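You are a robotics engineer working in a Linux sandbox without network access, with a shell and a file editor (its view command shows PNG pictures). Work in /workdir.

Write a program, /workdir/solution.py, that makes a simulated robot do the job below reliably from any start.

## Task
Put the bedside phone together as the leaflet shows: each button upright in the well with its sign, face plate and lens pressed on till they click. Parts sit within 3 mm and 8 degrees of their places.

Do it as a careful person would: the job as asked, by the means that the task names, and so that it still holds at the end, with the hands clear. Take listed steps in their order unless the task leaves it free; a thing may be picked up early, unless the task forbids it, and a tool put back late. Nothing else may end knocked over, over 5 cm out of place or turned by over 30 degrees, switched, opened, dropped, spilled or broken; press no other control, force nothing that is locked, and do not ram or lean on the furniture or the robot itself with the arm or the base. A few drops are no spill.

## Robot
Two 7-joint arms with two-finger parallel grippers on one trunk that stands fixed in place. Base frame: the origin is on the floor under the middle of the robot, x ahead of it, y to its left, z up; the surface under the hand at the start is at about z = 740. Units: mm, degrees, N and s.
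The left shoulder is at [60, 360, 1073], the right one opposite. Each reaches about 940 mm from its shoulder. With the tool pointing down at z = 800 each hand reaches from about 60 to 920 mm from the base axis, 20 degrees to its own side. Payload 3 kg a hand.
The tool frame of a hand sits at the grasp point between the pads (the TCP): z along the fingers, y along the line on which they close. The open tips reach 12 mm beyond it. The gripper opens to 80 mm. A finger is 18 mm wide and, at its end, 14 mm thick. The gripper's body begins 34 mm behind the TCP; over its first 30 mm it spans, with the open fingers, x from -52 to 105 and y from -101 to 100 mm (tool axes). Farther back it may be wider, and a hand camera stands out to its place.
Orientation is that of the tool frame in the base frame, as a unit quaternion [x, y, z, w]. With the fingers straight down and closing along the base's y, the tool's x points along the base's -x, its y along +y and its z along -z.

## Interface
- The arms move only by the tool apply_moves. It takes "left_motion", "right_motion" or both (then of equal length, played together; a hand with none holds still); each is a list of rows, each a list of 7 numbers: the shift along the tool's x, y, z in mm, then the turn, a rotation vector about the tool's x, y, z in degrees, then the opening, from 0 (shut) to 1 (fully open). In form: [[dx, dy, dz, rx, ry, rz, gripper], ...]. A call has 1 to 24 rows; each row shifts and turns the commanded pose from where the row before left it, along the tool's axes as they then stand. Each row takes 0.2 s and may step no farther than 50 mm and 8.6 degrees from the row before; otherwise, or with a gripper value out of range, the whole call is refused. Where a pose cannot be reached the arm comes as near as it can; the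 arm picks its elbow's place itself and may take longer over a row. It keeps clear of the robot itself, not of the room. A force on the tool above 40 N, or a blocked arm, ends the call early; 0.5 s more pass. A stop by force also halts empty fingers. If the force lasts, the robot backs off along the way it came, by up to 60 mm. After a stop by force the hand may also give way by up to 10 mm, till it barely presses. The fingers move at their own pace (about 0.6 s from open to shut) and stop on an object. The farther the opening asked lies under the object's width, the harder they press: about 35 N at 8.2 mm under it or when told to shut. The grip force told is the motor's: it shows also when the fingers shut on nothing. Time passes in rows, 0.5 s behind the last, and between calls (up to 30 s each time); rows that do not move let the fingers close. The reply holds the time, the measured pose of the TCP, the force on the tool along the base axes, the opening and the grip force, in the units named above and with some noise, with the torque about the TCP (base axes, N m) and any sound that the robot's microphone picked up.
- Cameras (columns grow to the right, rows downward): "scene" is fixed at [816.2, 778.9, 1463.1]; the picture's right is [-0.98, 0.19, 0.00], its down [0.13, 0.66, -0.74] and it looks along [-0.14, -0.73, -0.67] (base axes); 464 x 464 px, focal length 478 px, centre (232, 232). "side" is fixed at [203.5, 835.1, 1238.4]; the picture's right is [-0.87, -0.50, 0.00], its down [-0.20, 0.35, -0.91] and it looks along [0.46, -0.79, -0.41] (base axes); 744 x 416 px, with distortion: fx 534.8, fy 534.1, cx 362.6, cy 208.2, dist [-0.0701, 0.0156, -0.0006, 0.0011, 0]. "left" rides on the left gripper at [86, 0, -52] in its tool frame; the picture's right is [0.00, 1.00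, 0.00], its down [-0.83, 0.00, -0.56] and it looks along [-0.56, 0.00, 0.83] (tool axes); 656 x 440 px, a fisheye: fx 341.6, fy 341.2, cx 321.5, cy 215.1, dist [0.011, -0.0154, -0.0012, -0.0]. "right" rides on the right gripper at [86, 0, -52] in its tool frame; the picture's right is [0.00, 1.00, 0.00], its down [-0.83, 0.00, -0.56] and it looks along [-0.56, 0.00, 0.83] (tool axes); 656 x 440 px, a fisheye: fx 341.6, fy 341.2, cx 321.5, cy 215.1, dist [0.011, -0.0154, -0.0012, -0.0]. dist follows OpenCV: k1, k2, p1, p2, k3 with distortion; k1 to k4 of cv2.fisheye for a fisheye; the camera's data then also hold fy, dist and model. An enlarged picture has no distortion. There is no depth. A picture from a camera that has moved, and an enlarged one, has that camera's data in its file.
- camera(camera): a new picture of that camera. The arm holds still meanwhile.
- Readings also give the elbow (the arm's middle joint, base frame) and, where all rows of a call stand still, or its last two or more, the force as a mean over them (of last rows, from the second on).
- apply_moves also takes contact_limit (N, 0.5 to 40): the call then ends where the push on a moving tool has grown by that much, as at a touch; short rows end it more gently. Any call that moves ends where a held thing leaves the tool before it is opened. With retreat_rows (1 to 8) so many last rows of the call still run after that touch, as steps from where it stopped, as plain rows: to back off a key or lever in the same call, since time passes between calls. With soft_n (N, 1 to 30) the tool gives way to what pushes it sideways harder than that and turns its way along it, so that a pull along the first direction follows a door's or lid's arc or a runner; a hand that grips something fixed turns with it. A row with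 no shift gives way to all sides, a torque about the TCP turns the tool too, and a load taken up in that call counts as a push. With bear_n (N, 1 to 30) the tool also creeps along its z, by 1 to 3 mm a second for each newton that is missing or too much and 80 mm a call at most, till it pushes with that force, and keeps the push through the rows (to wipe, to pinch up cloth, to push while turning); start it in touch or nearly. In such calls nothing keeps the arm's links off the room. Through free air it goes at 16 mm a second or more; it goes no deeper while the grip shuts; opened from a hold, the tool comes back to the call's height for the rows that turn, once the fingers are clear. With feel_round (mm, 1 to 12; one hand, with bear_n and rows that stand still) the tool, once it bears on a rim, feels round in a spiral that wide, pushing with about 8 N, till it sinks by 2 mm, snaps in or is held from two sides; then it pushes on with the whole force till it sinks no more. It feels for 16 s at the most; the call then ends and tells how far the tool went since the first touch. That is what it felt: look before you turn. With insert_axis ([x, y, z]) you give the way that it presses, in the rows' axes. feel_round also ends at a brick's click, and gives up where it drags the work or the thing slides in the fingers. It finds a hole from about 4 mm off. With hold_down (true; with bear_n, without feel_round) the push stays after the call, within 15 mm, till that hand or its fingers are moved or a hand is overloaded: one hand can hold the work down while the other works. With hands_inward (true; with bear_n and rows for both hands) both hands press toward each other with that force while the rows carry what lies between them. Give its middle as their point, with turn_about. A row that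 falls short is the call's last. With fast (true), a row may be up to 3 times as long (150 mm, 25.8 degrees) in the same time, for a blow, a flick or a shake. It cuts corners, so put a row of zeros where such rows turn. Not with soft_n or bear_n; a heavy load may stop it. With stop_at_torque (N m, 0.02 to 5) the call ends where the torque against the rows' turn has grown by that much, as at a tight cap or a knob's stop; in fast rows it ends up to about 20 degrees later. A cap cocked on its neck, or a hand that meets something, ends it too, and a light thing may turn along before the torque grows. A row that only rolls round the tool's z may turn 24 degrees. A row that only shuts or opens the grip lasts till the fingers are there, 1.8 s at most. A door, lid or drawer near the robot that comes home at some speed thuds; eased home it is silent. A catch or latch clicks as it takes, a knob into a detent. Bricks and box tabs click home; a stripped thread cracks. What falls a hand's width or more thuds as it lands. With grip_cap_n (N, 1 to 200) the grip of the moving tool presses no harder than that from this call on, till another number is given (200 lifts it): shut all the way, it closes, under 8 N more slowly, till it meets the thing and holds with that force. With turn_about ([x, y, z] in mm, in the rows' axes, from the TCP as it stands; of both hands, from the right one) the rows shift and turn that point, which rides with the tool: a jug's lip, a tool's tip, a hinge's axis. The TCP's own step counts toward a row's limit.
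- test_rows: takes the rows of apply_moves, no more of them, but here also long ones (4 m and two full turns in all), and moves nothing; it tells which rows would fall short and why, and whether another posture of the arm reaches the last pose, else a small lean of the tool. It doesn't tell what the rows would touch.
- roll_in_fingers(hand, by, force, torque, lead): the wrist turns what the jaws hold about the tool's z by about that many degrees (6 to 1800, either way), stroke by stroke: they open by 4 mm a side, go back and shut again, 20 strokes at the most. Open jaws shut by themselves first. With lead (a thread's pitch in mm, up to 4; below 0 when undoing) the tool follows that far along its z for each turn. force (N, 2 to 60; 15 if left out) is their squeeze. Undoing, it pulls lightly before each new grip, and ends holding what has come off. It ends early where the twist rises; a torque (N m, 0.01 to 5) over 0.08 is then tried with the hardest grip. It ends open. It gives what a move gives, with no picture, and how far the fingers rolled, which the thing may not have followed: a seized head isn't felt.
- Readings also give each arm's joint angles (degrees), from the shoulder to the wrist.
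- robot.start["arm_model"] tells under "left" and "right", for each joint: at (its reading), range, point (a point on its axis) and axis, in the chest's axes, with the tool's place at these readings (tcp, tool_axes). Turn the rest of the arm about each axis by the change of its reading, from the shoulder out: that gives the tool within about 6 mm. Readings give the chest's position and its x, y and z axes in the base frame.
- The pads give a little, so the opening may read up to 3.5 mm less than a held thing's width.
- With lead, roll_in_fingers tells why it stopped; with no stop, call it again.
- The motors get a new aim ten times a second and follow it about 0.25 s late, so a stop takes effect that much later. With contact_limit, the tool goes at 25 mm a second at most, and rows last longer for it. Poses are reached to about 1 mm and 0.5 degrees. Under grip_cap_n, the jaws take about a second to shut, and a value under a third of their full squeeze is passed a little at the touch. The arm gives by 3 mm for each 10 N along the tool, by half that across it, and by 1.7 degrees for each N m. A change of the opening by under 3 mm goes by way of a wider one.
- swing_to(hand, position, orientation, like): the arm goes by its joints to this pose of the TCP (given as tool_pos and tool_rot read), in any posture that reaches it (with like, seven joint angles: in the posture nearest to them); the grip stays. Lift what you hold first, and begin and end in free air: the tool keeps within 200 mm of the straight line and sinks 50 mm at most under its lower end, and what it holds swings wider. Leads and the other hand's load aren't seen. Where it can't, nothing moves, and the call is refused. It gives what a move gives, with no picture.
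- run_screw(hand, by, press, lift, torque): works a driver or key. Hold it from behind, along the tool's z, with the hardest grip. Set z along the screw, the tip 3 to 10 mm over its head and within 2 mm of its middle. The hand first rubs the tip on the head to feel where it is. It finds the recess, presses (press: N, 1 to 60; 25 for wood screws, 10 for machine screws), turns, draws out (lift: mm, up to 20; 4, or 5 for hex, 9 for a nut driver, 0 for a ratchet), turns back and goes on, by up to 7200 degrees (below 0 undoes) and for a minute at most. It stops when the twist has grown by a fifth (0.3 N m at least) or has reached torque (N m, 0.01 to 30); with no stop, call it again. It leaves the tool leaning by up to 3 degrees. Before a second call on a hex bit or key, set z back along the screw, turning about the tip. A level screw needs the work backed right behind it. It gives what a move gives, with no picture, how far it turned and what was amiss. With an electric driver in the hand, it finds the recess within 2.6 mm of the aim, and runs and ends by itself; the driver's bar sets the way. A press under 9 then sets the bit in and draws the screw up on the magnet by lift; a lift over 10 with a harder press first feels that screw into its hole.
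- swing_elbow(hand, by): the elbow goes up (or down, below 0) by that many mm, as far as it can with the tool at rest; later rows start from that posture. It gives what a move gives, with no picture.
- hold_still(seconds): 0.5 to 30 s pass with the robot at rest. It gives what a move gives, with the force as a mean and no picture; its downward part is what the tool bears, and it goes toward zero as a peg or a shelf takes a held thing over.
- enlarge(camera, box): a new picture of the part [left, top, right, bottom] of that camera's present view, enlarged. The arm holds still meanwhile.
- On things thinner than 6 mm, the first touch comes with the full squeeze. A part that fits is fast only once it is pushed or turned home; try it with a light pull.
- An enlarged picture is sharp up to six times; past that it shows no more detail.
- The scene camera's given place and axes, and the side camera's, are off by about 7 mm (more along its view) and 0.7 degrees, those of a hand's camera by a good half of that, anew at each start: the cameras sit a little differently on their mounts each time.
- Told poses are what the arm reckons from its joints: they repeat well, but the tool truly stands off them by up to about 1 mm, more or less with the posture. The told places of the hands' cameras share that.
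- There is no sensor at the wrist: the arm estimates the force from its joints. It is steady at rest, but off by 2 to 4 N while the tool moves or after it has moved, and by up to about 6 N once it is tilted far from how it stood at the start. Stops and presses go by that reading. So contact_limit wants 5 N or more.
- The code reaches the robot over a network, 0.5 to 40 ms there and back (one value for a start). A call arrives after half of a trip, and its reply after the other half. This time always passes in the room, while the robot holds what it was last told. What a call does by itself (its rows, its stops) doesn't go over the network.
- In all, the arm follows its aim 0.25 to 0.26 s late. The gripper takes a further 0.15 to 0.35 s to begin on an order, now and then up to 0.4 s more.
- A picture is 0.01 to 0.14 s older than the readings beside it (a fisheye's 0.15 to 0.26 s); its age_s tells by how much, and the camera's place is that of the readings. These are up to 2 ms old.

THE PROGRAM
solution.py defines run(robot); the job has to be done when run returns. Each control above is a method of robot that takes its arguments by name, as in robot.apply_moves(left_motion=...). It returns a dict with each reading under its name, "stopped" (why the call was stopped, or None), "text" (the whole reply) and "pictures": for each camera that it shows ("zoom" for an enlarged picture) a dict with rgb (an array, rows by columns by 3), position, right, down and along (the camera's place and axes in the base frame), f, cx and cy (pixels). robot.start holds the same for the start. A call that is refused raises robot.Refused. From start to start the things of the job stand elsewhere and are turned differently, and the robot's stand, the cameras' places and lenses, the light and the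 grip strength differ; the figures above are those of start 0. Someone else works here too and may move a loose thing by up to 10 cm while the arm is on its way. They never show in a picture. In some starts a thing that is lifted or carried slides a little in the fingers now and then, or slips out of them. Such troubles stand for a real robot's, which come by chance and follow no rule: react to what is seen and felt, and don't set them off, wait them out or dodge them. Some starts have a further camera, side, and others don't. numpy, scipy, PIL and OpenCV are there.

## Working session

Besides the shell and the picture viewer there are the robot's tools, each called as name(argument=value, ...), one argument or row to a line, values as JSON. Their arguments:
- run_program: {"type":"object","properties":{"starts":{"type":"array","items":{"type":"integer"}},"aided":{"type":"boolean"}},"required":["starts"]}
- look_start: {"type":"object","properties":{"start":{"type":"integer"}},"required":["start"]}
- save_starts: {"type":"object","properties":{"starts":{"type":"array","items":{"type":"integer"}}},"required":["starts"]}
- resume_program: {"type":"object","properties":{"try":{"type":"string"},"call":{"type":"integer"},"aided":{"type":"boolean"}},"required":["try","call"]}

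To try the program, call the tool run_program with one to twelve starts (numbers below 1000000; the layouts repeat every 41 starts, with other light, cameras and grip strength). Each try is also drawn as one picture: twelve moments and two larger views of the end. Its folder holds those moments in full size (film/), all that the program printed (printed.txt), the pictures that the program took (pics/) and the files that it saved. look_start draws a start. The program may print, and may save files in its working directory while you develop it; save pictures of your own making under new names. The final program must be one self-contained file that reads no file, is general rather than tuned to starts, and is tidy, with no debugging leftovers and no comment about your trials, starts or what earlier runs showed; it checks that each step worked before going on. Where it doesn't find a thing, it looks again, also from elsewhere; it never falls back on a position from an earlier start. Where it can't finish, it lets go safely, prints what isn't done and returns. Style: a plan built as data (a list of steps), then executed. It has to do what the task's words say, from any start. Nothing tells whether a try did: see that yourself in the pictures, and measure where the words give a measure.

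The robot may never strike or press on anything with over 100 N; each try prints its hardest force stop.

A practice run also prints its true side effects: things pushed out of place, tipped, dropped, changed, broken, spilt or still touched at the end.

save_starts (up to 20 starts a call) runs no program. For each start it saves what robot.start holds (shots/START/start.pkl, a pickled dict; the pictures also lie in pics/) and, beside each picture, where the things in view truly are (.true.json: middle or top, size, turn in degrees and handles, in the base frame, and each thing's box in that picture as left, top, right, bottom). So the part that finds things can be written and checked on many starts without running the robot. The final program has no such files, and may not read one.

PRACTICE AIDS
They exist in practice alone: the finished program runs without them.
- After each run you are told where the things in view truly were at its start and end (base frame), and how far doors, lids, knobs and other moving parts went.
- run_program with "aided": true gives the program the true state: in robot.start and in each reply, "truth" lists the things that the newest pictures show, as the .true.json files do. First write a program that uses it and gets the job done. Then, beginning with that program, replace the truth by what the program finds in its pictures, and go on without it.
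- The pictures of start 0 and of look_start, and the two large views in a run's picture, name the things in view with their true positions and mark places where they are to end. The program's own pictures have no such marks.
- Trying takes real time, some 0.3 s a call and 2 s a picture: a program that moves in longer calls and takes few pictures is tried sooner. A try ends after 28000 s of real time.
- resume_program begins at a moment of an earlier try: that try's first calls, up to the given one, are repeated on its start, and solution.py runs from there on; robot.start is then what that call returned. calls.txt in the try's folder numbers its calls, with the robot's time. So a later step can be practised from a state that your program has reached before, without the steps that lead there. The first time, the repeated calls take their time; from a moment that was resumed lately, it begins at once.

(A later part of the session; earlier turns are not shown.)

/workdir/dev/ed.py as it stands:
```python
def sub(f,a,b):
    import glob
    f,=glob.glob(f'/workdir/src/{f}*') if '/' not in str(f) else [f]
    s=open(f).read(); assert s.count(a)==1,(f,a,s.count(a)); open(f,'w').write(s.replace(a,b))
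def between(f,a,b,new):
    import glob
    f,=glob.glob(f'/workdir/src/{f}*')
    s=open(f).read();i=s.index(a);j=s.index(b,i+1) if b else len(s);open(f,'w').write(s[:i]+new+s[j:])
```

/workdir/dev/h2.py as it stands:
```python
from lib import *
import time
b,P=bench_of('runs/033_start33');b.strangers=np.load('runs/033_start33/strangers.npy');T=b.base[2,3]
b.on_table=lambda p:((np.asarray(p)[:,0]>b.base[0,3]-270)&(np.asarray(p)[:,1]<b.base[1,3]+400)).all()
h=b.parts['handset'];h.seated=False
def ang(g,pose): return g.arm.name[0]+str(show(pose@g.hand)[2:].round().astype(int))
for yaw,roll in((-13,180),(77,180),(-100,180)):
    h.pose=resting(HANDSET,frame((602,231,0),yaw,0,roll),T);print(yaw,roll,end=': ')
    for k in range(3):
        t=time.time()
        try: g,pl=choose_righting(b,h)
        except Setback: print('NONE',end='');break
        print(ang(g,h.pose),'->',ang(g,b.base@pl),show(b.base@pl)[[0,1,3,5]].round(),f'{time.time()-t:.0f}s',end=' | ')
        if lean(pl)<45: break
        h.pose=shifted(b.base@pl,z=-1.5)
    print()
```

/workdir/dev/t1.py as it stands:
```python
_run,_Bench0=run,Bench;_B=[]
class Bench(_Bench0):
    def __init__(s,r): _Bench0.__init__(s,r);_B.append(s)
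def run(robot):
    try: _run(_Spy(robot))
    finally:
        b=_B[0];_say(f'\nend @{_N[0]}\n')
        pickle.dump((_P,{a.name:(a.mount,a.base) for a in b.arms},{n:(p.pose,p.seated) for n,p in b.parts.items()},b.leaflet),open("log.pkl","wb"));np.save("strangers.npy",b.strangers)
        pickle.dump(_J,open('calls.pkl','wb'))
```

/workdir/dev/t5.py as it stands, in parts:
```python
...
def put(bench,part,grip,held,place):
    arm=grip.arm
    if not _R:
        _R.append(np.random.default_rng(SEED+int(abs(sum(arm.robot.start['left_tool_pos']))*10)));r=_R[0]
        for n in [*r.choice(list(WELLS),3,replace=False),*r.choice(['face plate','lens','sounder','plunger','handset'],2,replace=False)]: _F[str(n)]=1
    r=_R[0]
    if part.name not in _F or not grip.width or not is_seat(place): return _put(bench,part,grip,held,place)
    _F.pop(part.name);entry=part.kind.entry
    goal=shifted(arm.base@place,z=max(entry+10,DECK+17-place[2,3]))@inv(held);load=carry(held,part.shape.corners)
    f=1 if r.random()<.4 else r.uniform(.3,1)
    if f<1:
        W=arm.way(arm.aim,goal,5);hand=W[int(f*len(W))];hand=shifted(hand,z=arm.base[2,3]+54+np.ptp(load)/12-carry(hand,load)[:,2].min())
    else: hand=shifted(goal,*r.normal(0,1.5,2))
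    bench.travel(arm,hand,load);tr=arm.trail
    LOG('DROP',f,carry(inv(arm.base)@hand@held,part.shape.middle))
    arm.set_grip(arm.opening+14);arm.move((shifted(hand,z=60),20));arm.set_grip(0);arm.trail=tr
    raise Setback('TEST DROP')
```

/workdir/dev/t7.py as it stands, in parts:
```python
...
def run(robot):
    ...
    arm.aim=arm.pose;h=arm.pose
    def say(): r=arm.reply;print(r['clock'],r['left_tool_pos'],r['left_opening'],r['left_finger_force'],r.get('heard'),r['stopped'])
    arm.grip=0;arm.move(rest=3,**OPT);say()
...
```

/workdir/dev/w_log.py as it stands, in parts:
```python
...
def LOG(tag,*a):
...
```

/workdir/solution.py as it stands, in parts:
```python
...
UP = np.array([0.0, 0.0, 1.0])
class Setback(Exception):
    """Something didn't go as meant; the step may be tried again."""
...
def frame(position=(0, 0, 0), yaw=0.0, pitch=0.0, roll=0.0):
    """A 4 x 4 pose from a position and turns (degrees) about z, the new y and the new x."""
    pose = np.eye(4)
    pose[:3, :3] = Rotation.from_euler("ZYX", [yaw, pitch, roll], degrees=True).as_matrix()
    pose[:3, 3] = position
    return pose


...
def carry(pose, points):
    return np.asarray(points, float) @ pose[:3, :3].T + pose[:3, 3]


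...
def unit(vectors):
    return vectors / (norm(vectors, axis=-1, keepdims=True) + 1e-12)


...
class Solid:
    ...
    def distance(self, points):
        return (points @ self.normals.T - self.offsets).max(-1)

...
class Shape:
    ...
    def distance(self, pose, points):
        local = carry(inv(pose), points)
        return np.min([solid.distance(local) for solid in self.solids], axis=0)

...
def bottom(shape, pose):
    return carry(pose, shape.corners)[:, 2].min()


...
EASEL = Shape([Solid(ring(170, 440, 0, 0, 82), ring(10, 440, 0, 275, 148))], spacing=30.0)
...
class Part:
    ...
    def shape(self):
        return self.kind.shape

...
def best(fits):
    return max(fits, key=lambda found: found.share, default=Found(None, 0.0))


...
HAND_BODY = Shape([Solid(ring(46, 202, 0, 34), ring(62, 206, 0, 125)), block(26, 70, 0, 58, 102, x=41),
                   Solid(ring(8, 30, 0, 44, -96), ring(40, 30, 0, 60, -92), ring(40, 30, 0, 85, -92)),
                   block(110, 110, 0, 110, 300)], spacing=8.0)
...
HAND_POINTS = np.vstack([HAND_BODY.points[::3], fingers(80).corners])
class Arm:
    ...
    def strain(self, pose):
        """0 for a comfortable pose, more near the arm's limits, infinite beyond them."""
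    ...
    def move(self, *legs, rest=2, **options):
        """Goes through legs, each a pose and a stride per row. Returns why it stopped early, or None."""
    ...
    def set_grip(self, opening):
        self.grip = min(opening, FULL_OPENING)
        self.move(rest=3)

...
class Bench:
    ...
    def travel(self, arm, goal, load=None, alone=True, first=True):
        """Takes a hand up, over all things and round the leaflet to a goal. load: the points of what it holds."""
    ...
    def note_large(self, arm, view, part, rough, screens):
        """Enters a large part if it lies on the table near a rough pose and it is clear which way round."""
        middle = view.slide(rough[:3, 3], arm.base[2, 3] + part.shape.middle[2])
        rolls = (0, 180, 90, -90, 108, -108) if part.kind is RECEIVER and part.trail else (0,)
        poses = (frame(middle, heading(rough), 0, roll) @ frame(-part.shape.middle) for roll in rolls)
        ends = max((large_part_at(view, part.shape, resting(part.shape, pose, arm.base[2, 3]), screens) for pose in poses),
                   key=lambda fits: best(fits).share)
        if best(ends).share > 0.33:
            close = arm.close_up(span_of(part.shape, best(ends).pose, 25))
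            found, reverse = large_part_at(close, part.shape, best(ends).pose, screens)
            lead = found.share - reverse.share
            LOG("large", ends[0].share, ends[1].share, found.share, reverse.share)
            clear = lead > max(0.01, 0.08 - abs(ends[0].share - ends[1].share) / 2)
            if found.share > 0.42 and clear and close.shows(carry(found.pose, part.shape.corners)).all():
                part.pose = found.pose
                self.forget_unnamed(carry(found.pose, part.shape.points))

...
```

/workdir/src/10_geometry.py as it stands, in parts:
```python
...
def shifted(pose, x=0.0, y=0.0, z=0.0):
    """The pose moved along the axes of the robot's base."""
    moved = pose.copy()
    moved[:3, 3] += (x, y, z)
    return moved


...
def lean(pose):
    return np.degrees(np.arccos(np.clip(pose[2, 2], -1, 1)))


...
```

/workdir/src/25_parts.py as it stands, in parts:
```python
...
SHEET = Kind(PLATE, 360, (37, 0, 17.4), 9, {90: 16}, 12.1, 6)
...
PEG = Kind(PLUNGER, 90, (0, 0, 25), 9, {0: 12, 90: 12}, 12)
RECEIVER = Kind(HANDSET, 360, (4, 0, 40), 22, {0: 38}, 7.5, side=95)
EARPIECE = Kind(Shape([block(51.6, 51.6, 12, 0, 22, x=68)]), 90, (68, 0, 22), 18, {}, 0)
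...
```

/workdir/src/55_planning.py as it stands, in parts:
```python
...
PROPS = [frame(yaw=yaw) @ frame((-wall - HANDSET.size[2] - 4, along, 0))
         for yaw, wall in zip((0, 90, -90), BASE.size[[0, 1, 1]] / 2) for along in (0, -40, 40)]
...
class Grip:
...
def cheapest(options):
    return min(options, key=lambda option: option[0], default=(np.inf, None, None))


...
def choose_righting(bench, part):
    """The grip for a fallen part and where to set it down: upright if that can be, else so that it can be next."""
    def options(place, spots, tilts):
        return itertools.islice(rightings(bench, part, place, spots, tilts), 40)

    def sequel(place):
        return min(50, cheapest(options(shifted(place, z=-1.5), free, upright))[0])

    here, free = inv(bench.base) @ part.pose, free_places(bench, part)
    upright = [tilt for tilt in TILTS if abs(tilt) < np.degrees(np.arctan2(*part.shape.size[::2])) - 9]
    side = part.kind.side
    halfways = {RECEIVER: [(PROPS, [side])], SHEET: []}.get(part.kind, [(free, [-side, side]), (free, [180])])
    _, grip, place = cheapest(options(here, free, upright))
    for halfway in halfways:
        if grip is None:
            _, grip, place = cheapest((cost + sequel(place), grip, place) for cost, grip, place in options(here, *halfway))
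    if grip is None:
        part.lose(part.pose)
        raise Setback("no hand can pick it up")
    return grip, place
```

View /workdir/pics/a.png

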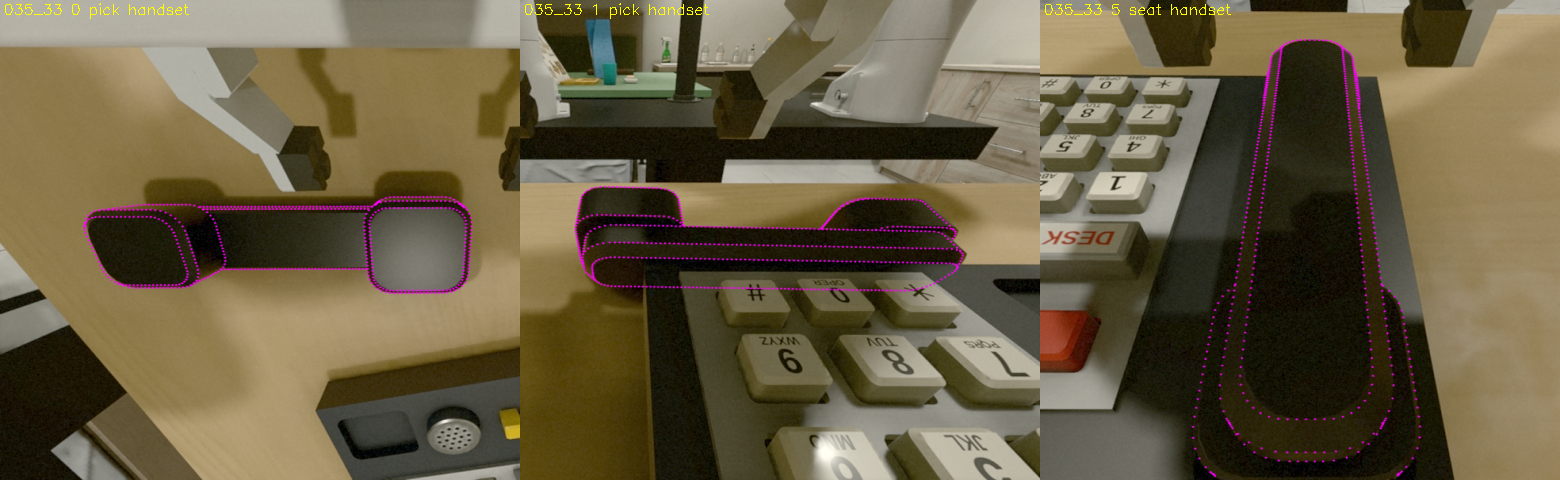

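```bash
cd /workdir; cat > /tmp/e.py <<'EOF'
import sys; sys.path.insert(0,'dev')
from ed import *
sub('25',', 7.5, side=95)',', 7.5)')
between('55','    side = part.kind.side\n','        if grip is None:\n            _, grip','''    on_side = (PROPS, (95, 105)) if part.kind is RECEIVER else (free, (-part.kind.side, part.kind.side))
    _, grip, place = cheapest(options(here, free, upright))
    for halfway in () if part.kind is SHEET else (on_side, (free, (180,))):
''')
sub('55','''    def sequel(place):
        return min(50, cheapest(options(shifted(place, z=-1.5), free, upright))[0])
''','''    def sequel(place):
        onward = on_side if lean(place) > 150 else (free, upright)
        return min(50, cheapest(options(shifted(place, z=-1.5), *onward))[0])
''')
sub('55','spots, tilts), 40)','spots, tilts), 24)')
EOF
python /tmp/e.py; grep -oh "large [0-9. ]*" runs/0[23]*/log.txt | awk '{if($4<0.5) printf "%s/%s ", $4,$5}'; echo; sed -i 's/^for yaw,roll in.*/for yaw,roll in((77,180),(-100,180),(30,180),(130,180)):/' dev/h2.py; (sed 's/(602,231,0)/(780,300,0)/' dev/h2.py > dev/h2b.py; OMP_NUM_THREADS=1 python dev/h2b.py > /tmp/b.txt) & OMP_NUM_THREADS=1 python dev/h2.py; wait; cat /tmp/b.txt
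```

```text
0.46/0.33 0.25/0.25 0.24/0.25 0.31/0.29 0.30/0.27 0.29/0.26 0.29/0.28 0.40/0.28 0.27/0.27 0.30/0.27 0.27/0.27 0.49/0.40 0.47/0.40 0.48/0.41 0.48/0.41 0.35/0.22 0.24/0.43 0.42/0.32 0.42/0.27 
77 180: l[778 -13  46   0] -> l[774 -90 -29   0] [677. 114.  -0. 105.] 48s | r[797  90 -29   0] -> r[772 -45  52   0] [ 512.  165. -135.   24.] 2s | 
-100 180: l[778 -10  46   0] -> l[774   0 -29   0] [ 529.  -70.  -90. -105.] 40s | l[793 180 -25   0] -> l[771 -45  56   0] [512. 165.  45. -24.] 2s | 
30 180: l[777 -60  54   0] -> l[772 -90 -31   0] [637. 114.  -0.  95.] 43s | l[794 -90  46   0] -> l[ 768 -135  -33    0] [512. 165. -45.  16.] 2s | 
130 180: l[777  40  54   0] -> l[772 -90 -31   0] [637. 114.  -0.  95.] 45s | l[794 -90  46   0] -> l[ 768 -135  -33    0] [512. 165. -45.  16.] 2s | 
77 180: l[777 -13 -25   0] -> l[774  90  50   0] [ 637.  114.  180. -105.] 43s | l[793 -90  54   0] -> l[ 772 -135  -27    0] [512. 165. 135. -24.] 2s | 
-100 180: l[791 -10 -25   0] -> l[777  90  50   0] [637. 114.  -0. 105.] 8s | r[797  90 -25   0] -> r[777 -45  48   0] [ 512.  165. -135.   32.] 2s | 
30 180: l[781 -60 -25   0] -> l[774  90  50   0] [ 637.  114.  180. -105.] 39s | l[793 -90  54   0] -> l[ 772 -135  -27    0] [512. 165. 135. -24.] 2s | 
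130 180: l[777  40 -25   0] -> l[774  90  50   0] [ 637.  114.  180. -105.] 42s | l[793 -90  54   0] -> l[ 772 -135  -27    0] [512. 165. 135. -24.] 2s | 
```

```bash
cd /workdir; cat > /tmp/e.py <<'EOF'
import sys; sys.path.insert(0,'dev')
from ed import *
sub('50','best(ends).share > 0.33','best(ends).share > 0.3')
sub('50','found.share > 0.42 and clear','found.share > 0.38 and clear')
EOF
python /tmp/e.py; cat > dev/t8.py <<'EOF'
_put=put;_D=[]
def put(bench,part,grip,held,place):
    arm=grip.arm
    if part.name!='handset' or not grip.width or len(_D)>1: 
        if part.name=='handset' and lean(part.pose)>60: _D.extend([1,1])
        return _put(bench,part,grip,held,place)
    _D.append(1);r=np.random.default_rng(int(abs(sum(arm.robot.start['left_tool_pos']))*10)+len(_D))
    spot=carry(bench.base,(r.uniform(-90,-30),230,0));y0=r.uniform(0,360)
    c=[frame(spot,y0+y,0,roll) for y in range(0,360,30) for roll in(-95,95)]
    c=[shifted(h,z=spot[2]+8-bottom(HAND_BODY,h)) for h in c]
    out=unit((spot-arm.shoulder)*(1,1,0))
    c=[frame(spot+UP*100,y0+y,0,roll) for y in range(0,360,30) for roll in(-62,62)]
    c=[h for h in c if EASEL.distance(bench.leaflet,carry(h,HAND_POINTS)).min()>15]
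    hand=min(c,key=arm.strain)
    if np.isinf(arm.strain(hand)): LOG('NODROP');return _put(bench,part,grip,held,place)
    hand=shifted(hand,z=spot[2]+6-bottom(HAND_BODY,hand))
    bench.travel(arm,hand,carry(held,part.shape.corners));tr=arm.trail
    LOG('DROP',carry(inv(arm.base)@hand@held,part.shape.middle))
    arm.set_grip(80);arm.move((hand@frame((0,0,60)),20));arm.set_grip(0);arm.trail=tr
    raise Setback('TEST DROP')
EOF
(cat src/*.py dev/w_log.py dev/t1.py dev/t8.py) > solution.py
```

```text
(no output)
```

run_program(
  starts=[101,102,103,105,110,118],
)

```text
start 101: the program ran to its end; ended at 712 s after 404 calls; force stops 0; side effects: none; picture: runs/036_start101/film.png
truly, at the start (base frame, mm): one button middle [781.0, -133.0, 751.0], turned 40.0 degrees; two button middle [599.0, -352.0, 751.0], turned 180.0 degrees; three button middle [536.0, -2.0, 751.0], turned 170.0 degrees; four button middle [588.0, -160.0, 751.0], turned -132.0 degrees; five button middle [644.0, -413.0, 751.0], turned 116.0 degrees; six button middle [556.0, -102.0, 751.0], turned 30.0 degrees; seven button middle [652.0, -204.0, 751.0], turned -67.0 degrees; eight button middle [866.0, -217.0, 751.0], turned -148.0 degrees; nine button middle [800.0, -205.0, 751.0], turned -157.0 degrees; star button middle [690.0, -118.0, 751.0], turned -177.0 degrees; zero button middle [579.0, -217.0, 751.0], turned -31.0 degrees; hash button middle [728.0, -172.0, 751.0], turned -97.0 degrees; red service button middle [761.0, -292.0, 751.0], turned 120.0 degrees; green service button middle [626.0, 262.0, 751.0], turned 93.0 degrees; blue service button middle [554.0, -54.0, 751.0], turned 42.0 degrees; hook plunger middle [629.0, 199.0, 752.0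], turned -175.0 degrees
truly, at the end (base frame, mm): one button middle [723.0, 12.0, 771.0], turned -91.0 degrees; two button middle [723.0, -16.0, 771.0], turned -91.0 degrees; three button middle [723.0, -44.0, 771.0], turned -90.0 degrees; four button middle [699.0, 12.0, 771.0], turned -91.0 degrees; five button middle [699.0, -16.0, 771.0], turned -90.0 degrees; six button middle [699.0, -44.0, 771.0], turned -91.0 degrees; seven button middle [676.0, 12.0, 771.0], turned -91.0 degrees; eight button middle [675.0, -16.0, 771.0], turned -90.0 degrees; nine button middle [675.0, -44.0, 771.0], turned -90.0 degrees; star button middle [651.0, 12.0, 771.0], turned -90.0 degrees; zero button middle [652.0, -16.0, 771.0], turned -90.0 degrees; hash button middle [652.0, -44.0, 771.0], turned -90.0 degrees; red service button middle [783.0, 11.0, 771.0], turned 90.0 degrees; green service button middle [783.0, -17.0, 771.0], turned -90.0 degrees; blue service button middle [784.0, -45.0, 771.0], turned -90.0 degrees; hook plunger middle [751.0, 83.0, 770.0], turned 179.0 degrees
lay the handset in its cradle: TEST DROP
lay the handset in its cradle: TEST DROP

start 102: the program ran to its end; ended at 827 s after 448 calls; force stops 0; side effects: none; picture: runs/036_start102/film.png
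truly, at the start (base frame, mm): one button middle [290.0, -156.0, 751.0], turned 135.0 degrees; two button middle [390.0, -187.0, 751.0], turned 148.0 degrees; three button middle [387.0, -279.0, 751.0], turned -152.0 degrees; four button middle [312.0, 78.0, 751.0], turned -111.0 degrees; five button middle [650.0, -261.0, 751.0], turned 12.0 degrees; six button middle [464.0, -314.0, 751.0], turned -104.0 degrees; seven button middle [503.0, -119.0, 751.0], turned 123.0 degrees; eight button middle [477.0, -194.0, 751.0], turned 75.0 degrees; nine button middle [262.0, 61.0, 751.0], turned -17.0 degrees; star button middle [248.0, -114.0, 751.0], turned 176.0 degrees; zero button middle [517.0, -261.0, 751.0], turned -138.0 degrees; hash button middle [288.0, -243.0, 751.0], turned 29.0 degrees; red service button middle [430.0, -135.0, 751.0], turned -89.0 degrees; green service button middle [341.0, -309.0, 751.0], turned 147.0 degrees; blue service button middle [561.0, -345.0, 751.0], turned -125.0 degrees; hook plunger middle [303.0, 149.0, 752.0], turned -114.0 degrees
truly, at the end (base frame, mm): one button middle [473.0, 12.0, 771.0], turned -90.0 degrees; two button middle [473.0, -16.0, 771.0], turned -90.0 degrees; three button middle [473.0, -44.0, 771.0], turned -90.0 degrees; four button middle [449.0, 12.0, 771.0], turned -90.0 degrees; five button middle [449.0, -16.0, 771.0], turned -90.0 degrees; six button middle [449.0, -44.0, 771.0], turned -90.0 degrees; seven button middle [425.0, 12.0, 771.0], turned -90.0 degrees; eight button middle [425.0, -16.0, 771.0], turned -90.0 degrees; nine button middle [425.0, -44.0, 771.0], turned -90.0 degrees; star button middle [401.0, 12.0, 771.0], turned 90.0 degrees; zero button middle [401.0, -16.0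, 771.0], turned -90.0 degrees; hash button middle [401.0, -44.0, 771.0], turned 90.0 degrees; red service button middle [533.0, 12.0, 771.0], turned -89.0 degrees; green service button middle [533.0, -16.0, 771.0], turned -89.0 degrees; blue service button middle [533.0, -44.0, 771.0], turned -90.0 degrees; hook plunger middle [501.0, 83.0, 770.0], turned -90.0 degrees
put button # in its well: the fingers didn't get it
lay the handset in its cradle: TEST DROP
lay the handset in its cradle: TEST DROP
lay the handset in its cradle: stopped in row 7 (left hand): the held thing left the tool; the commanded pose is now the measured one

start 103: the program ran to its end; ended at 756 s after 423 calls; force stops 0; side effects: none; picture: runs/036_start103/film.png
truly, at the start (base frame, mm): one button middle [716.0, -213.0, 751.0], turned 44.0 degrees; two button middle [513.0, 65.0, 751.0], turned 45.0 degrees; three button middle [569.0, -40.0, 751.0], turned 164.0 degrees; four button middle [746.0, -395.0, 751.0], turned -67.0 degrees; five button middle [687.0, -265.0, 751.0], turned -119.0 degrees; six button middle [546.0, 16.0, 751.0], turned -81.0 degrees; seven button middle [687.0, -122.0, 751.0], turned -132.0 degrees; eight button middle [522.0, -342.0, 751.0], turned 137.0 degrees; nine button middle [596.0, -193.0, 751.0], turned -122.0 degrees; star button middle [546.0, -193.0, 751.0], turned 113.0 degrees; zero button middle [798.0, -270.0, 751.0], turned -153.0 degrees; hash button middle [641.0, -187.0, 751.0], turned 121.0 degrees; red service button middle [553.0, -133.0, 751.0], turned 64.0 degrees; green service button middle [587.0, -395.0, 751.0], turned -7.0 degrees; blue service button middle [899.0, -246.0, 751.0], turned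 179.0 degrees; hook plunger middle [587.0, 99.0, 752.0], turned -5.0 degrees
truly, at the end (base frame, mm): one button middle [723.0, 12.0, 771.0], turned -90.0 degrees; two button middle [723.0, -15.0, 771.0], turned -90.0 degrees; three button middle [723.0, -43.0, 771.0], turned -90.0 degrees; four button middle [699.0, 13.0, 771.0], turned -90.0 degrees; five button middle [699.0, -16.0, 771.0], turned -90.0 degrees; six button middle [699.0, -44.0, 771.0], turned -90.0 degrees; seven button middle [675.0, 12.0, 771.0], turned -90.0 degrees; eight button middle [676.0, -16.0, 771.0], turned -90.0 degrees; nine button middle [676.0, -44.0, 771.0], turned -90.0 degrees; star button middle [651.0, 13.0, 771.0], turned -90.0 degrees; zero button middle [651.0, -16.0, 771.0], turned -91.0 degrees; hash button middle [651.0, -44.0, 771.0], turned -90.0 degrees; red service button middle [783.0, 12.0, 771.0], turned -90.0 degrees; green service button middle [783.0, -16.0, 771.0], turned -90.0 degrees; blue service button middle [783.0, -44.0, 771.0], turned -90.0 degrees; hook plunger middle [750.0, 84.0, 770.0], turned -90.0 degrees
put button * in its well: stopped in row 13 (right hand): the held thing left the tool; the commanded pose is now the measured one
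lay the handset in its cradle: TEST DROP
lay the handset in its cradle: stopped in row 11 (left hand): the held thing left the tool; the commanded pose is now the measured one

start 105: the program ran to its end; ended at 761 s after 418 calls; force stops 0; side effects: none; picture: runs/036_start105/film.png
truly, at the start (base frame, mm): one button middle [593.0, -49.0, 751.0], turned -89.0 degrees; two button middle [569.0, -160.0, 751.0], turned 39.0 degrees; three button middle [607.0, -239.0, 751.0], turned -93.0 degrees; four button middle [478.0, -306.0, 751.0], turned -9.0 degrees; five button middle [476.0, -43.0, 751.0], turned -148.0 degrees; six button middle [433.0, 117.0, 751.0], turned -155.0 degrees; seven button middle [441.0, 172.0, 751.0], turned 166.0 degrees; eight button middle [519.0, -314.0, 751.0], turned 79.0 degrees; nine button middle [433.0, 58.0, 751.0], turned 170.0 degrees; star button middle [425.0, -27.0, 751.0], turned -165.0 degrees; zero button middle [796.0, -140.0, 751.0], turned 31.0 degrees; hash button middle [476.0, 75.0, 751.0], turned 63.0 degrees; red service button middle [771.0, -194.0, 751.0], turned 88.0 degrees; green service button middle [541.0, -109.0, 751.0], turned -83.0 degrees; blue service button middle [449.0, 13.0, 751.0], turned 112.0 degrees; hook plunger middle [482.0, 141.0, 752.0], turned 160.0 degrees
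truly, at the end (base frame, mm): one button middle [623.0, 113.0, 771.0], turned -90.0 degrees; two button middle [623.0, 85.0, 771.0], turned -90.0 degrees; three button middle [623.0, 56.0, 771.0], turned -89.0 degrees; four button middle [599.0, 112.0, 771.0], turned -91.0 degrees; five button middle [599.0, 85.0, 771.0], turned -90.0 degrees; six button middle [599.0, 56.0, 771.0], turned -90.0 degrees; seven button middle [575.0, 112.0, 771.0], turned -90.0 degrees; eight button middle [575.0, 84.0, 771.0], turned -90.0 degrees; nine button middle [575.0, 56.0, 771.0], turned -90.0 degrees; star button middle [551.0, 112.0, 771.0], turned -90.0 degrees; zero button middle [551.0, 85.0, 771.0], turned -90.0 degrees; hash button middle [551.0, 56.0, 771.0], turned 90.0 degrees; red service button middle [683.0, 112.0, 771.0], turned 90.0 degrees; green service button middle [683.0, 84.0, 771.0], turned -90.0 degrees; blue service button middle [683.0, 57.0, 771.0], turned -90.0 degrees; hook plunger middle [650.0, 184.0, 770.0], turned 180.0 degrees
put button red in its well: it isn't where it was
lay the handset in its cradle: TEST DROP
lay the handset in its cradle: TEST DROP

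start 110: the program ran to its end; ended at 877 s after 464 calls; force stops 0; side effects: none; picture: runs/036_start110/film.png
truly, at the start (base frame, mm): one button middle [431.0, -95.0, 751.0], turned 80.0 degrees; two button middle [778.0, -189.0, 751.0], turned -60.0 degrees; three button middle [798.0, -106.0, 751.0], turned 172.0 degrees; four button middle [456.0, -235.0, 751.0], turned -47.0 degrees; five button middle [616.0, -279.0, 751.0], turned 9.0 degrees; six button middle [515.0, -207.0, 751.0], turned -65.0 degrees; seven button middle [531.0, 3.0, 751.0], turned 113.0 degrees; eight button middle [541.0, -156.0, 751.0], turned 142.0 degrees; nine button middle [577.0, -341.0, 751.0], turned -76.0 degrees; star button middle [603.0, -176.0, 751.0], turned 82.0 degrees; zero button middle [504.0, -354.0, 751.0], turned -38.0 degrees; hash button middle [547.0, -54.0, 751.0], turned 4.0 degrees; red service button middle [793.0, -266.0, 751.0], turned -129.0 degrees; green service button middle [686.0, -223.0, 751.0], turned -26.0 degrees; blue service button middle [754.0, -136.0, 751.0], turned 10.0 degrees; hook plunger middle [476.0, -13.0, 752.0], turned 13.0 degrees
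truly, at the end (base frame, mm): one button middle [673.0, 12.0, 771.0], turned -90.0 degrees; two button middle [673.0, -16.0, 771.0], turned -90.0 degrees; three button middle [673.0, -44.0, 771.0], turned -90.0 degrees; four button middle [649.0, 12.0, 771.0], turned -90.0 degrees; five button middle [649.0, -16.0, 771.0], turned -89.0 degrees; six button middle [650.0, -44.0, 771.0], turned -90.0 degrees; seven button middle [625.0, 12.0, 771.0], turned -90.0 degrees; eight button middle [625.0, -16.0, 771.0], turned -90.0 degrees; nine button middle [625.0, -44.0, 771.0], turned -90.0 degrees; star button middle [601.0, 12.0, 771.0], turned -90.0 degrees; zero button middle [601.0, -16.0, 771.0], turned -90.0 degrees; hash button middle [601.0, -44.0, 771.0], turned -90.0 degrees; red service button middle [733.0, 12.0, 771.0], turned -90.0 degrees; green service button middle [733.0, -16.0, 771.0], turned -90.0 degrees; blue service button middle [733.0, -44.0, 771.0], turned 90.0 degrees; hook plunger middle [700.0, 85.0, 770.0], turned 0.0 degrees
lay the face plate on: stopped in row 8 (left hand): the held thing left the tool; the commanded pose is now the measured one
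put the sounder in: stopped in row 7 (left hand): the held thing left the tool; the commanded pose is now the measured one
lay the handset in its cradle: TEST DROP
lay the handset in its cradle: TEST DROP
lay the handset in its cradle: stopped in row 15 (left hand): the held thing left the tool; the commanded pose is now the measured one

start 118: the program ran to its end; ended at 752 s after 414 calls; force stops 0; side effects: none; picture: runs/036_start118/film.png
truly, at the start (base frame, mm): one button middle [527.0, -137.0, 751.0], turned -111.0 degrees; two button middle [506.0, -321.0, 751.0], turned -65.0 degrees; three button middle [427.0, -240.0, 751.0], turned -74.0 degrees; four button middle [704.0, -125.0, 751.0], turned 67.0 degrees; five button middle [618.0, -89.0, 751.0], turned -141.0 degrees; six button middle [456.0, -164.0, 751.0], turned -177.0 degrees; seven button middle [472.0, -75.0, 751.0], turned -154.0 degrees; eight button middle [430.0, 142.0, 751.0], turned -102.0 degrees; nine button middle [755.0, -192.0, 751.0], turned -126.0 degrees; star button middle [492.0, 66.0, 751.0], turned -96.0 degrees; zero button middle [538.0, -63.0, 751.0], turned -68.0 degrees; hash button middle [381.0, -45.0, 751.0], turned 32.0 degrees; red service button middle [635.0, -281.0, 751.0], turned 138.0 degrees; green service button middle [391.0, 225.0, 751.0], turned 80.0 degrees; blue service button middle [603.0, -158.0, 751.0], turned -138.0 degrees; hook plunger middle [651.0, -28.0, 752.0], turned 68.0 degrees
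truly, at the end (base frame, mm): one button middle [624.0, 112.0, 771.0], turned -90.0 degrees; two button middle [624.0, 84.0, 771.0], turned -90.0 degrees; three button middle [624.0, 56.0, 771.0], turned -90.0 degrees; four button middle [599.0, 112.0, 771.0], turned -90.0 degrees; five button middle [599.0, 84.0, 771.0], turned -90.0 degrees; six button middle [600.0, 56.0, 771.0], turned -89.0 degrees; seven button middle [575.0, 112.0, 771.0], turned -90.0 degrees; eight button middle [576.0, 84.0, 771.0], turned -90.0 degrees; nine button middle [576.0, 56.0, 771.0], turned -90.0 degrees; star button middle [552.0, 112.0, 771.0], turned 91.0 degrees; zero button middle [552.0, 84.0, 771.0], turned -91.0 degrees; hash button middle [551.0, 56.0, 771.0], turned 90.0 degrees; red service button middle [683.0, 112.0, 771.0], turned -90.0 degrees; green service button middle [683.0, 85.0, 771.0], turned 90.0 degrees; blue service button middle [684.0, 56.0, 771.0], turned 90.0 degrees; hook plunger middle [650.0, 184.0, 770.0], turned 1.0 degrees
lay the handset in its cradle: TEST DROP
lay the handset in its cradle: TEST DROP
lay the handset in its cradle: stopped in row 9 (left hand): the held thing left the tool; the commanded pose is now the measured one
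```

```bash
cd /workdir; for r in runs/036_*; do echo $r; grep "^handset" $r/log.txt | sed 's/stopped in row \([0-9]*\) (left hand): the held thing left the tool; the commanded pose is now the measured one/SLIP\1/g; s/\(pick\|held\|base\|seat\)#\([0-9]*\) \([0-9.]*\)\[[^]]*\]/\1 \3/g; s/0\././g; s/handset //' | cut -c1-230; done; grep -l "left the tool" runs/0{1,2,3}[0-9]_*/log.txt | while read f; do echo -n "$(echo $f | cut -d/ -f2): "; grep "left the tool" $f | cut -d@ -f1 | tr '\n' ','; echo -n " | "; done
```

```text
runs/036_start101
@353 l [0 0] w38 pick .69 grip 37.60 DROP [-61.0 228.6 75.2] <<361 {'left hand out of reach, approached as far as the arm can': 'row 2 (row 2: the arm is stretched; short by 11.0 mm and .0 degrees)'}>> <<364 {'left hand out of rea
@369 l [0 0] w38 pick .72 grip 37.80 DROP [-6.4 227.0 75.4] <<380 {'left hand out of reach, approached as far as the arm can': 'row 5 (row 5: the arm is stretched; short by 8.0 mm and .0 degrees)'}>> !! TEST DROP rebase .53 large 
@385 l [0 0] w38 pick .72 grip 37.60 held .67 base .52 down 0 [.6 -.0 1.0] seat .68 seat .67 seat .86 seat .52
runs/036_start102
@366 l [-103 28] wNone STAGE[-165 -195] pick .67 grip 39.00 down 0 [.5 .1 .1] large .46 .61 .60 .48
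@381 l [0 10] w38 pick .74 grip 37.80 DROP [-42.5 239.0 74.4] !! TEST DROP rebase .63 large .71 .53 .77 .57
@399 l [0 10] w38 pick .73 grip 37.80 DROP [-67.7 238.7 74.2] !! TEST DROP rebase .63 large .55 .65 .64 .54
@416 l [0 30] w38 pick .72 grip 37.90 <<422 SLIP7>> !! SLIP7 rebase .62 large .54 .64 .64 .56
@429 l [0 30] w38 pick .72 grip 37.90 held .77 base .56 down 0 [.4 -.3 -.5] seat .67 seat .70 seat .92 seat .66
runs/036_start103
@371 l [0 -10] w38 pick .74 grip 37.80 DROP [-8.2 24.6 75.7] <<380 {'left hand out of reach, approached as far as the arm can': 'row 2 (row 2: the arm is stretched; short by 18.0 mm and .0 degrees)'}>> <<383 {'left hand out of rea
@389 l [0 0] w38 pick .73 grip 37.80 <<396 SLIP11>> !! SLIP11 rebase .58 large .49 .64 .63 .45
@403 l [0 0] w38 pick .72 grip 37.80 held .60 base .50 down 0 [-.7 -.7 3.8] seat .70 seat .68 seat .87 seat .56
runs/036_start105
@365 l [180 10] w38 pick .75 grip 37.60 DROP [-58.6 221.5 73.0] !! TEST DROP rebase .61 large .78 .59 .79 .61
@381 l [180 0] w38 pick .77 grip 37.60 DROP [-84.0 225.1 73.8] !! TEST DROP rebase .61 large .68 .53 .68 .49
@397 l [180 0] w38 pick .79 grip 37.60 held .77 base .59 down 0 [-.1 .0 .5] seat .73 seat .71 seat .91 seat .65
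runs/036_start110
@366 l [0 0] w38 pick .74 grip 38.00 DROP [-57.2 234.0 75.3] <<376 {'left hand out of reach, approached as far as the arm can': 'row 3 (row 3: the arm is stretched; short by 7.0 mm and .0 degrees)'}>> <<379 {'left hand out of reac
@384 l [0 0] w38 pick .76 grip 38.00 DROP [-47.5 227.5 75.4] <<393 {'left hand out of reach, approached as far as the arm can': 'row 3 (row 3: the arm is stretched; short by 9.0 mm and .0 degrees)'}>> <<396 {'left hand out of reac
@401 l [0 0] w38 pick .74 grip 37.80 <<407 SLIP15>> !! SLIP15 rebase .62 seat .21 large .21 .53 .49 .19
@416 l [-90 -31] wNone pick .58 grip 51.90 down 0 [.4 .5 -.2] large .66 .53 .63 .38
@429 r [44 56] wNone pick .44 grip 51.60 down 0 [.5 .4 .1] large .47 .61 .61 .48
@444 l [0 0] w38 pick .74 grip 38.00 held .73 base .58 down 0 [.5 .0 .1] seat .64 seat .71 seat .85 seat .59
runs/036_start118
@349 l [0 10] w38 pick .67 grip 37.70 DROP [-89.2 233.1 75.5] <<361 {'left hand out of reach, approached as far as the arm can': 'row 7 (row 7: the arm is stretched; short by 8.0 mm and .0 degrees)'}>> !! TEST DROP rebase .60 larg
@366 l [0 10] w38 pick .74 grip 37.70 DROP [-85.0 23.1 75.1] <<377 {'left hand out of reach, approached as far as the arm can': 'row 7 (row 7: the arm is stretched; short by 7.0 mm and .0 degrees)'}>> !! TEST DROP rebase .59 large
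@382 l [0 10] w38 pick .74 grip 37.70 <<388 SLIP9>> !! SLIP9 rebase .60 large .52 .69 .69 .54
@395 l [0 10] w38 pick .74 grip 37.70 held .71 base .48 down 0 [-.2 -.4 .4] seat .59 seat .67 seat .92 seat .63
020_start5: 7 , | 023_start55: 4 ,0 ,plunger , | 025_start47: sounder , | 026_start46: 2 , | 028_start22: handset , | 028_start24: green ,handset , | 032_start29: 8 , | 033_start22: * , | 033_start33: handset , | 036_start102: handset , | 036_start103: * ,handset , | 036_start110: face plate ,sounder ,handset , | 036_start118: handset , | 
```

```bash
cd /workdir; grep -o "down 0 \[-0.7 -0.7 3.8.*" runs/036_start103/log.txt; grep -A1 "^face\|^sounder" runs/036_start110/log.txt | grep -v "^handset\|^plunger\|^lens" | cut -c1-330; dev/mk; cp -r src dev/src_037
```

```text
down 0 [-0.7 -0.7 3.8] seat#99 0.70[0.3 -0.2 0.1 0.2 0.5 0.4] seat#100 0.68[-0.4 0.4 1.0 -0.1 -0.1 -0.0] seat#101 0.87[-0.4 0.0 -0.4 -0.0 0.1 -0.0] seat#102 0.56[-0.3 -0.5 0.4 -0.2 -0.1 0.4]
face plate @280 l [-90 0] w16 pick#75 0.77[-0.6 -0.0 0.0 0.0 0.0 -0.1] grip 15.50 <<287 stopped in row 8 (left hand): the held thing left the tool; the commanded pose is now the measured one>> !! stopped in row 8 (left hand): the held thing left the tool; the commanded pose is now the measured one rebase 0.52 large 0.44 0.78 0.6
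face plate @294 l [-90 0] w16 pick#76 0.76[-0.9 0.3 0.0 0.0 0.0 -0.0] grip 15.50 held#77 0.70[0.3 0.3 0.6 0.3 -0.1 0.2] base#78 0.87[-0.3 -0.2 0.4 0.3 -0.0 0.0] down 6 [0.4 0.1 6.2] seat#79 0.67[0.1 0.1 1.6 0.0 0.0 0.1] <<310 {'heard': 'snap'}>> press [-0.5 -0.1 0.5]
sounder @325 l [-150 -10] w36 pick#84 0.89[-0.6 -1.0 0.0 0.0 0.0 1.4] grip 34.90 <<331 stopped in row 7 (left hand): the held thing left the tool; the commanded pose is now the measured one>> !! stopped in row 7 (left hand): the held thing left the tool; the commanded pose is now the measured one rebase 0.64 n:sounder.71
sounder @338 l [-150 -10] w36 pick#85 0.87[-0.2 -0.5 0.0 0.0 0.0 1.3] grip 34.90 held#86 0.79[0.1 0.3 0.6 -0.2 -0.1 -0.0] base#87 0.59[0.2 0.6 0.5 -0.1 -0.1 0.0] down 0 [-0.2 0.4 0.5] seat#88 0.87[0.7 1.2 0.9 0.0 -0.1 -0.1]
```

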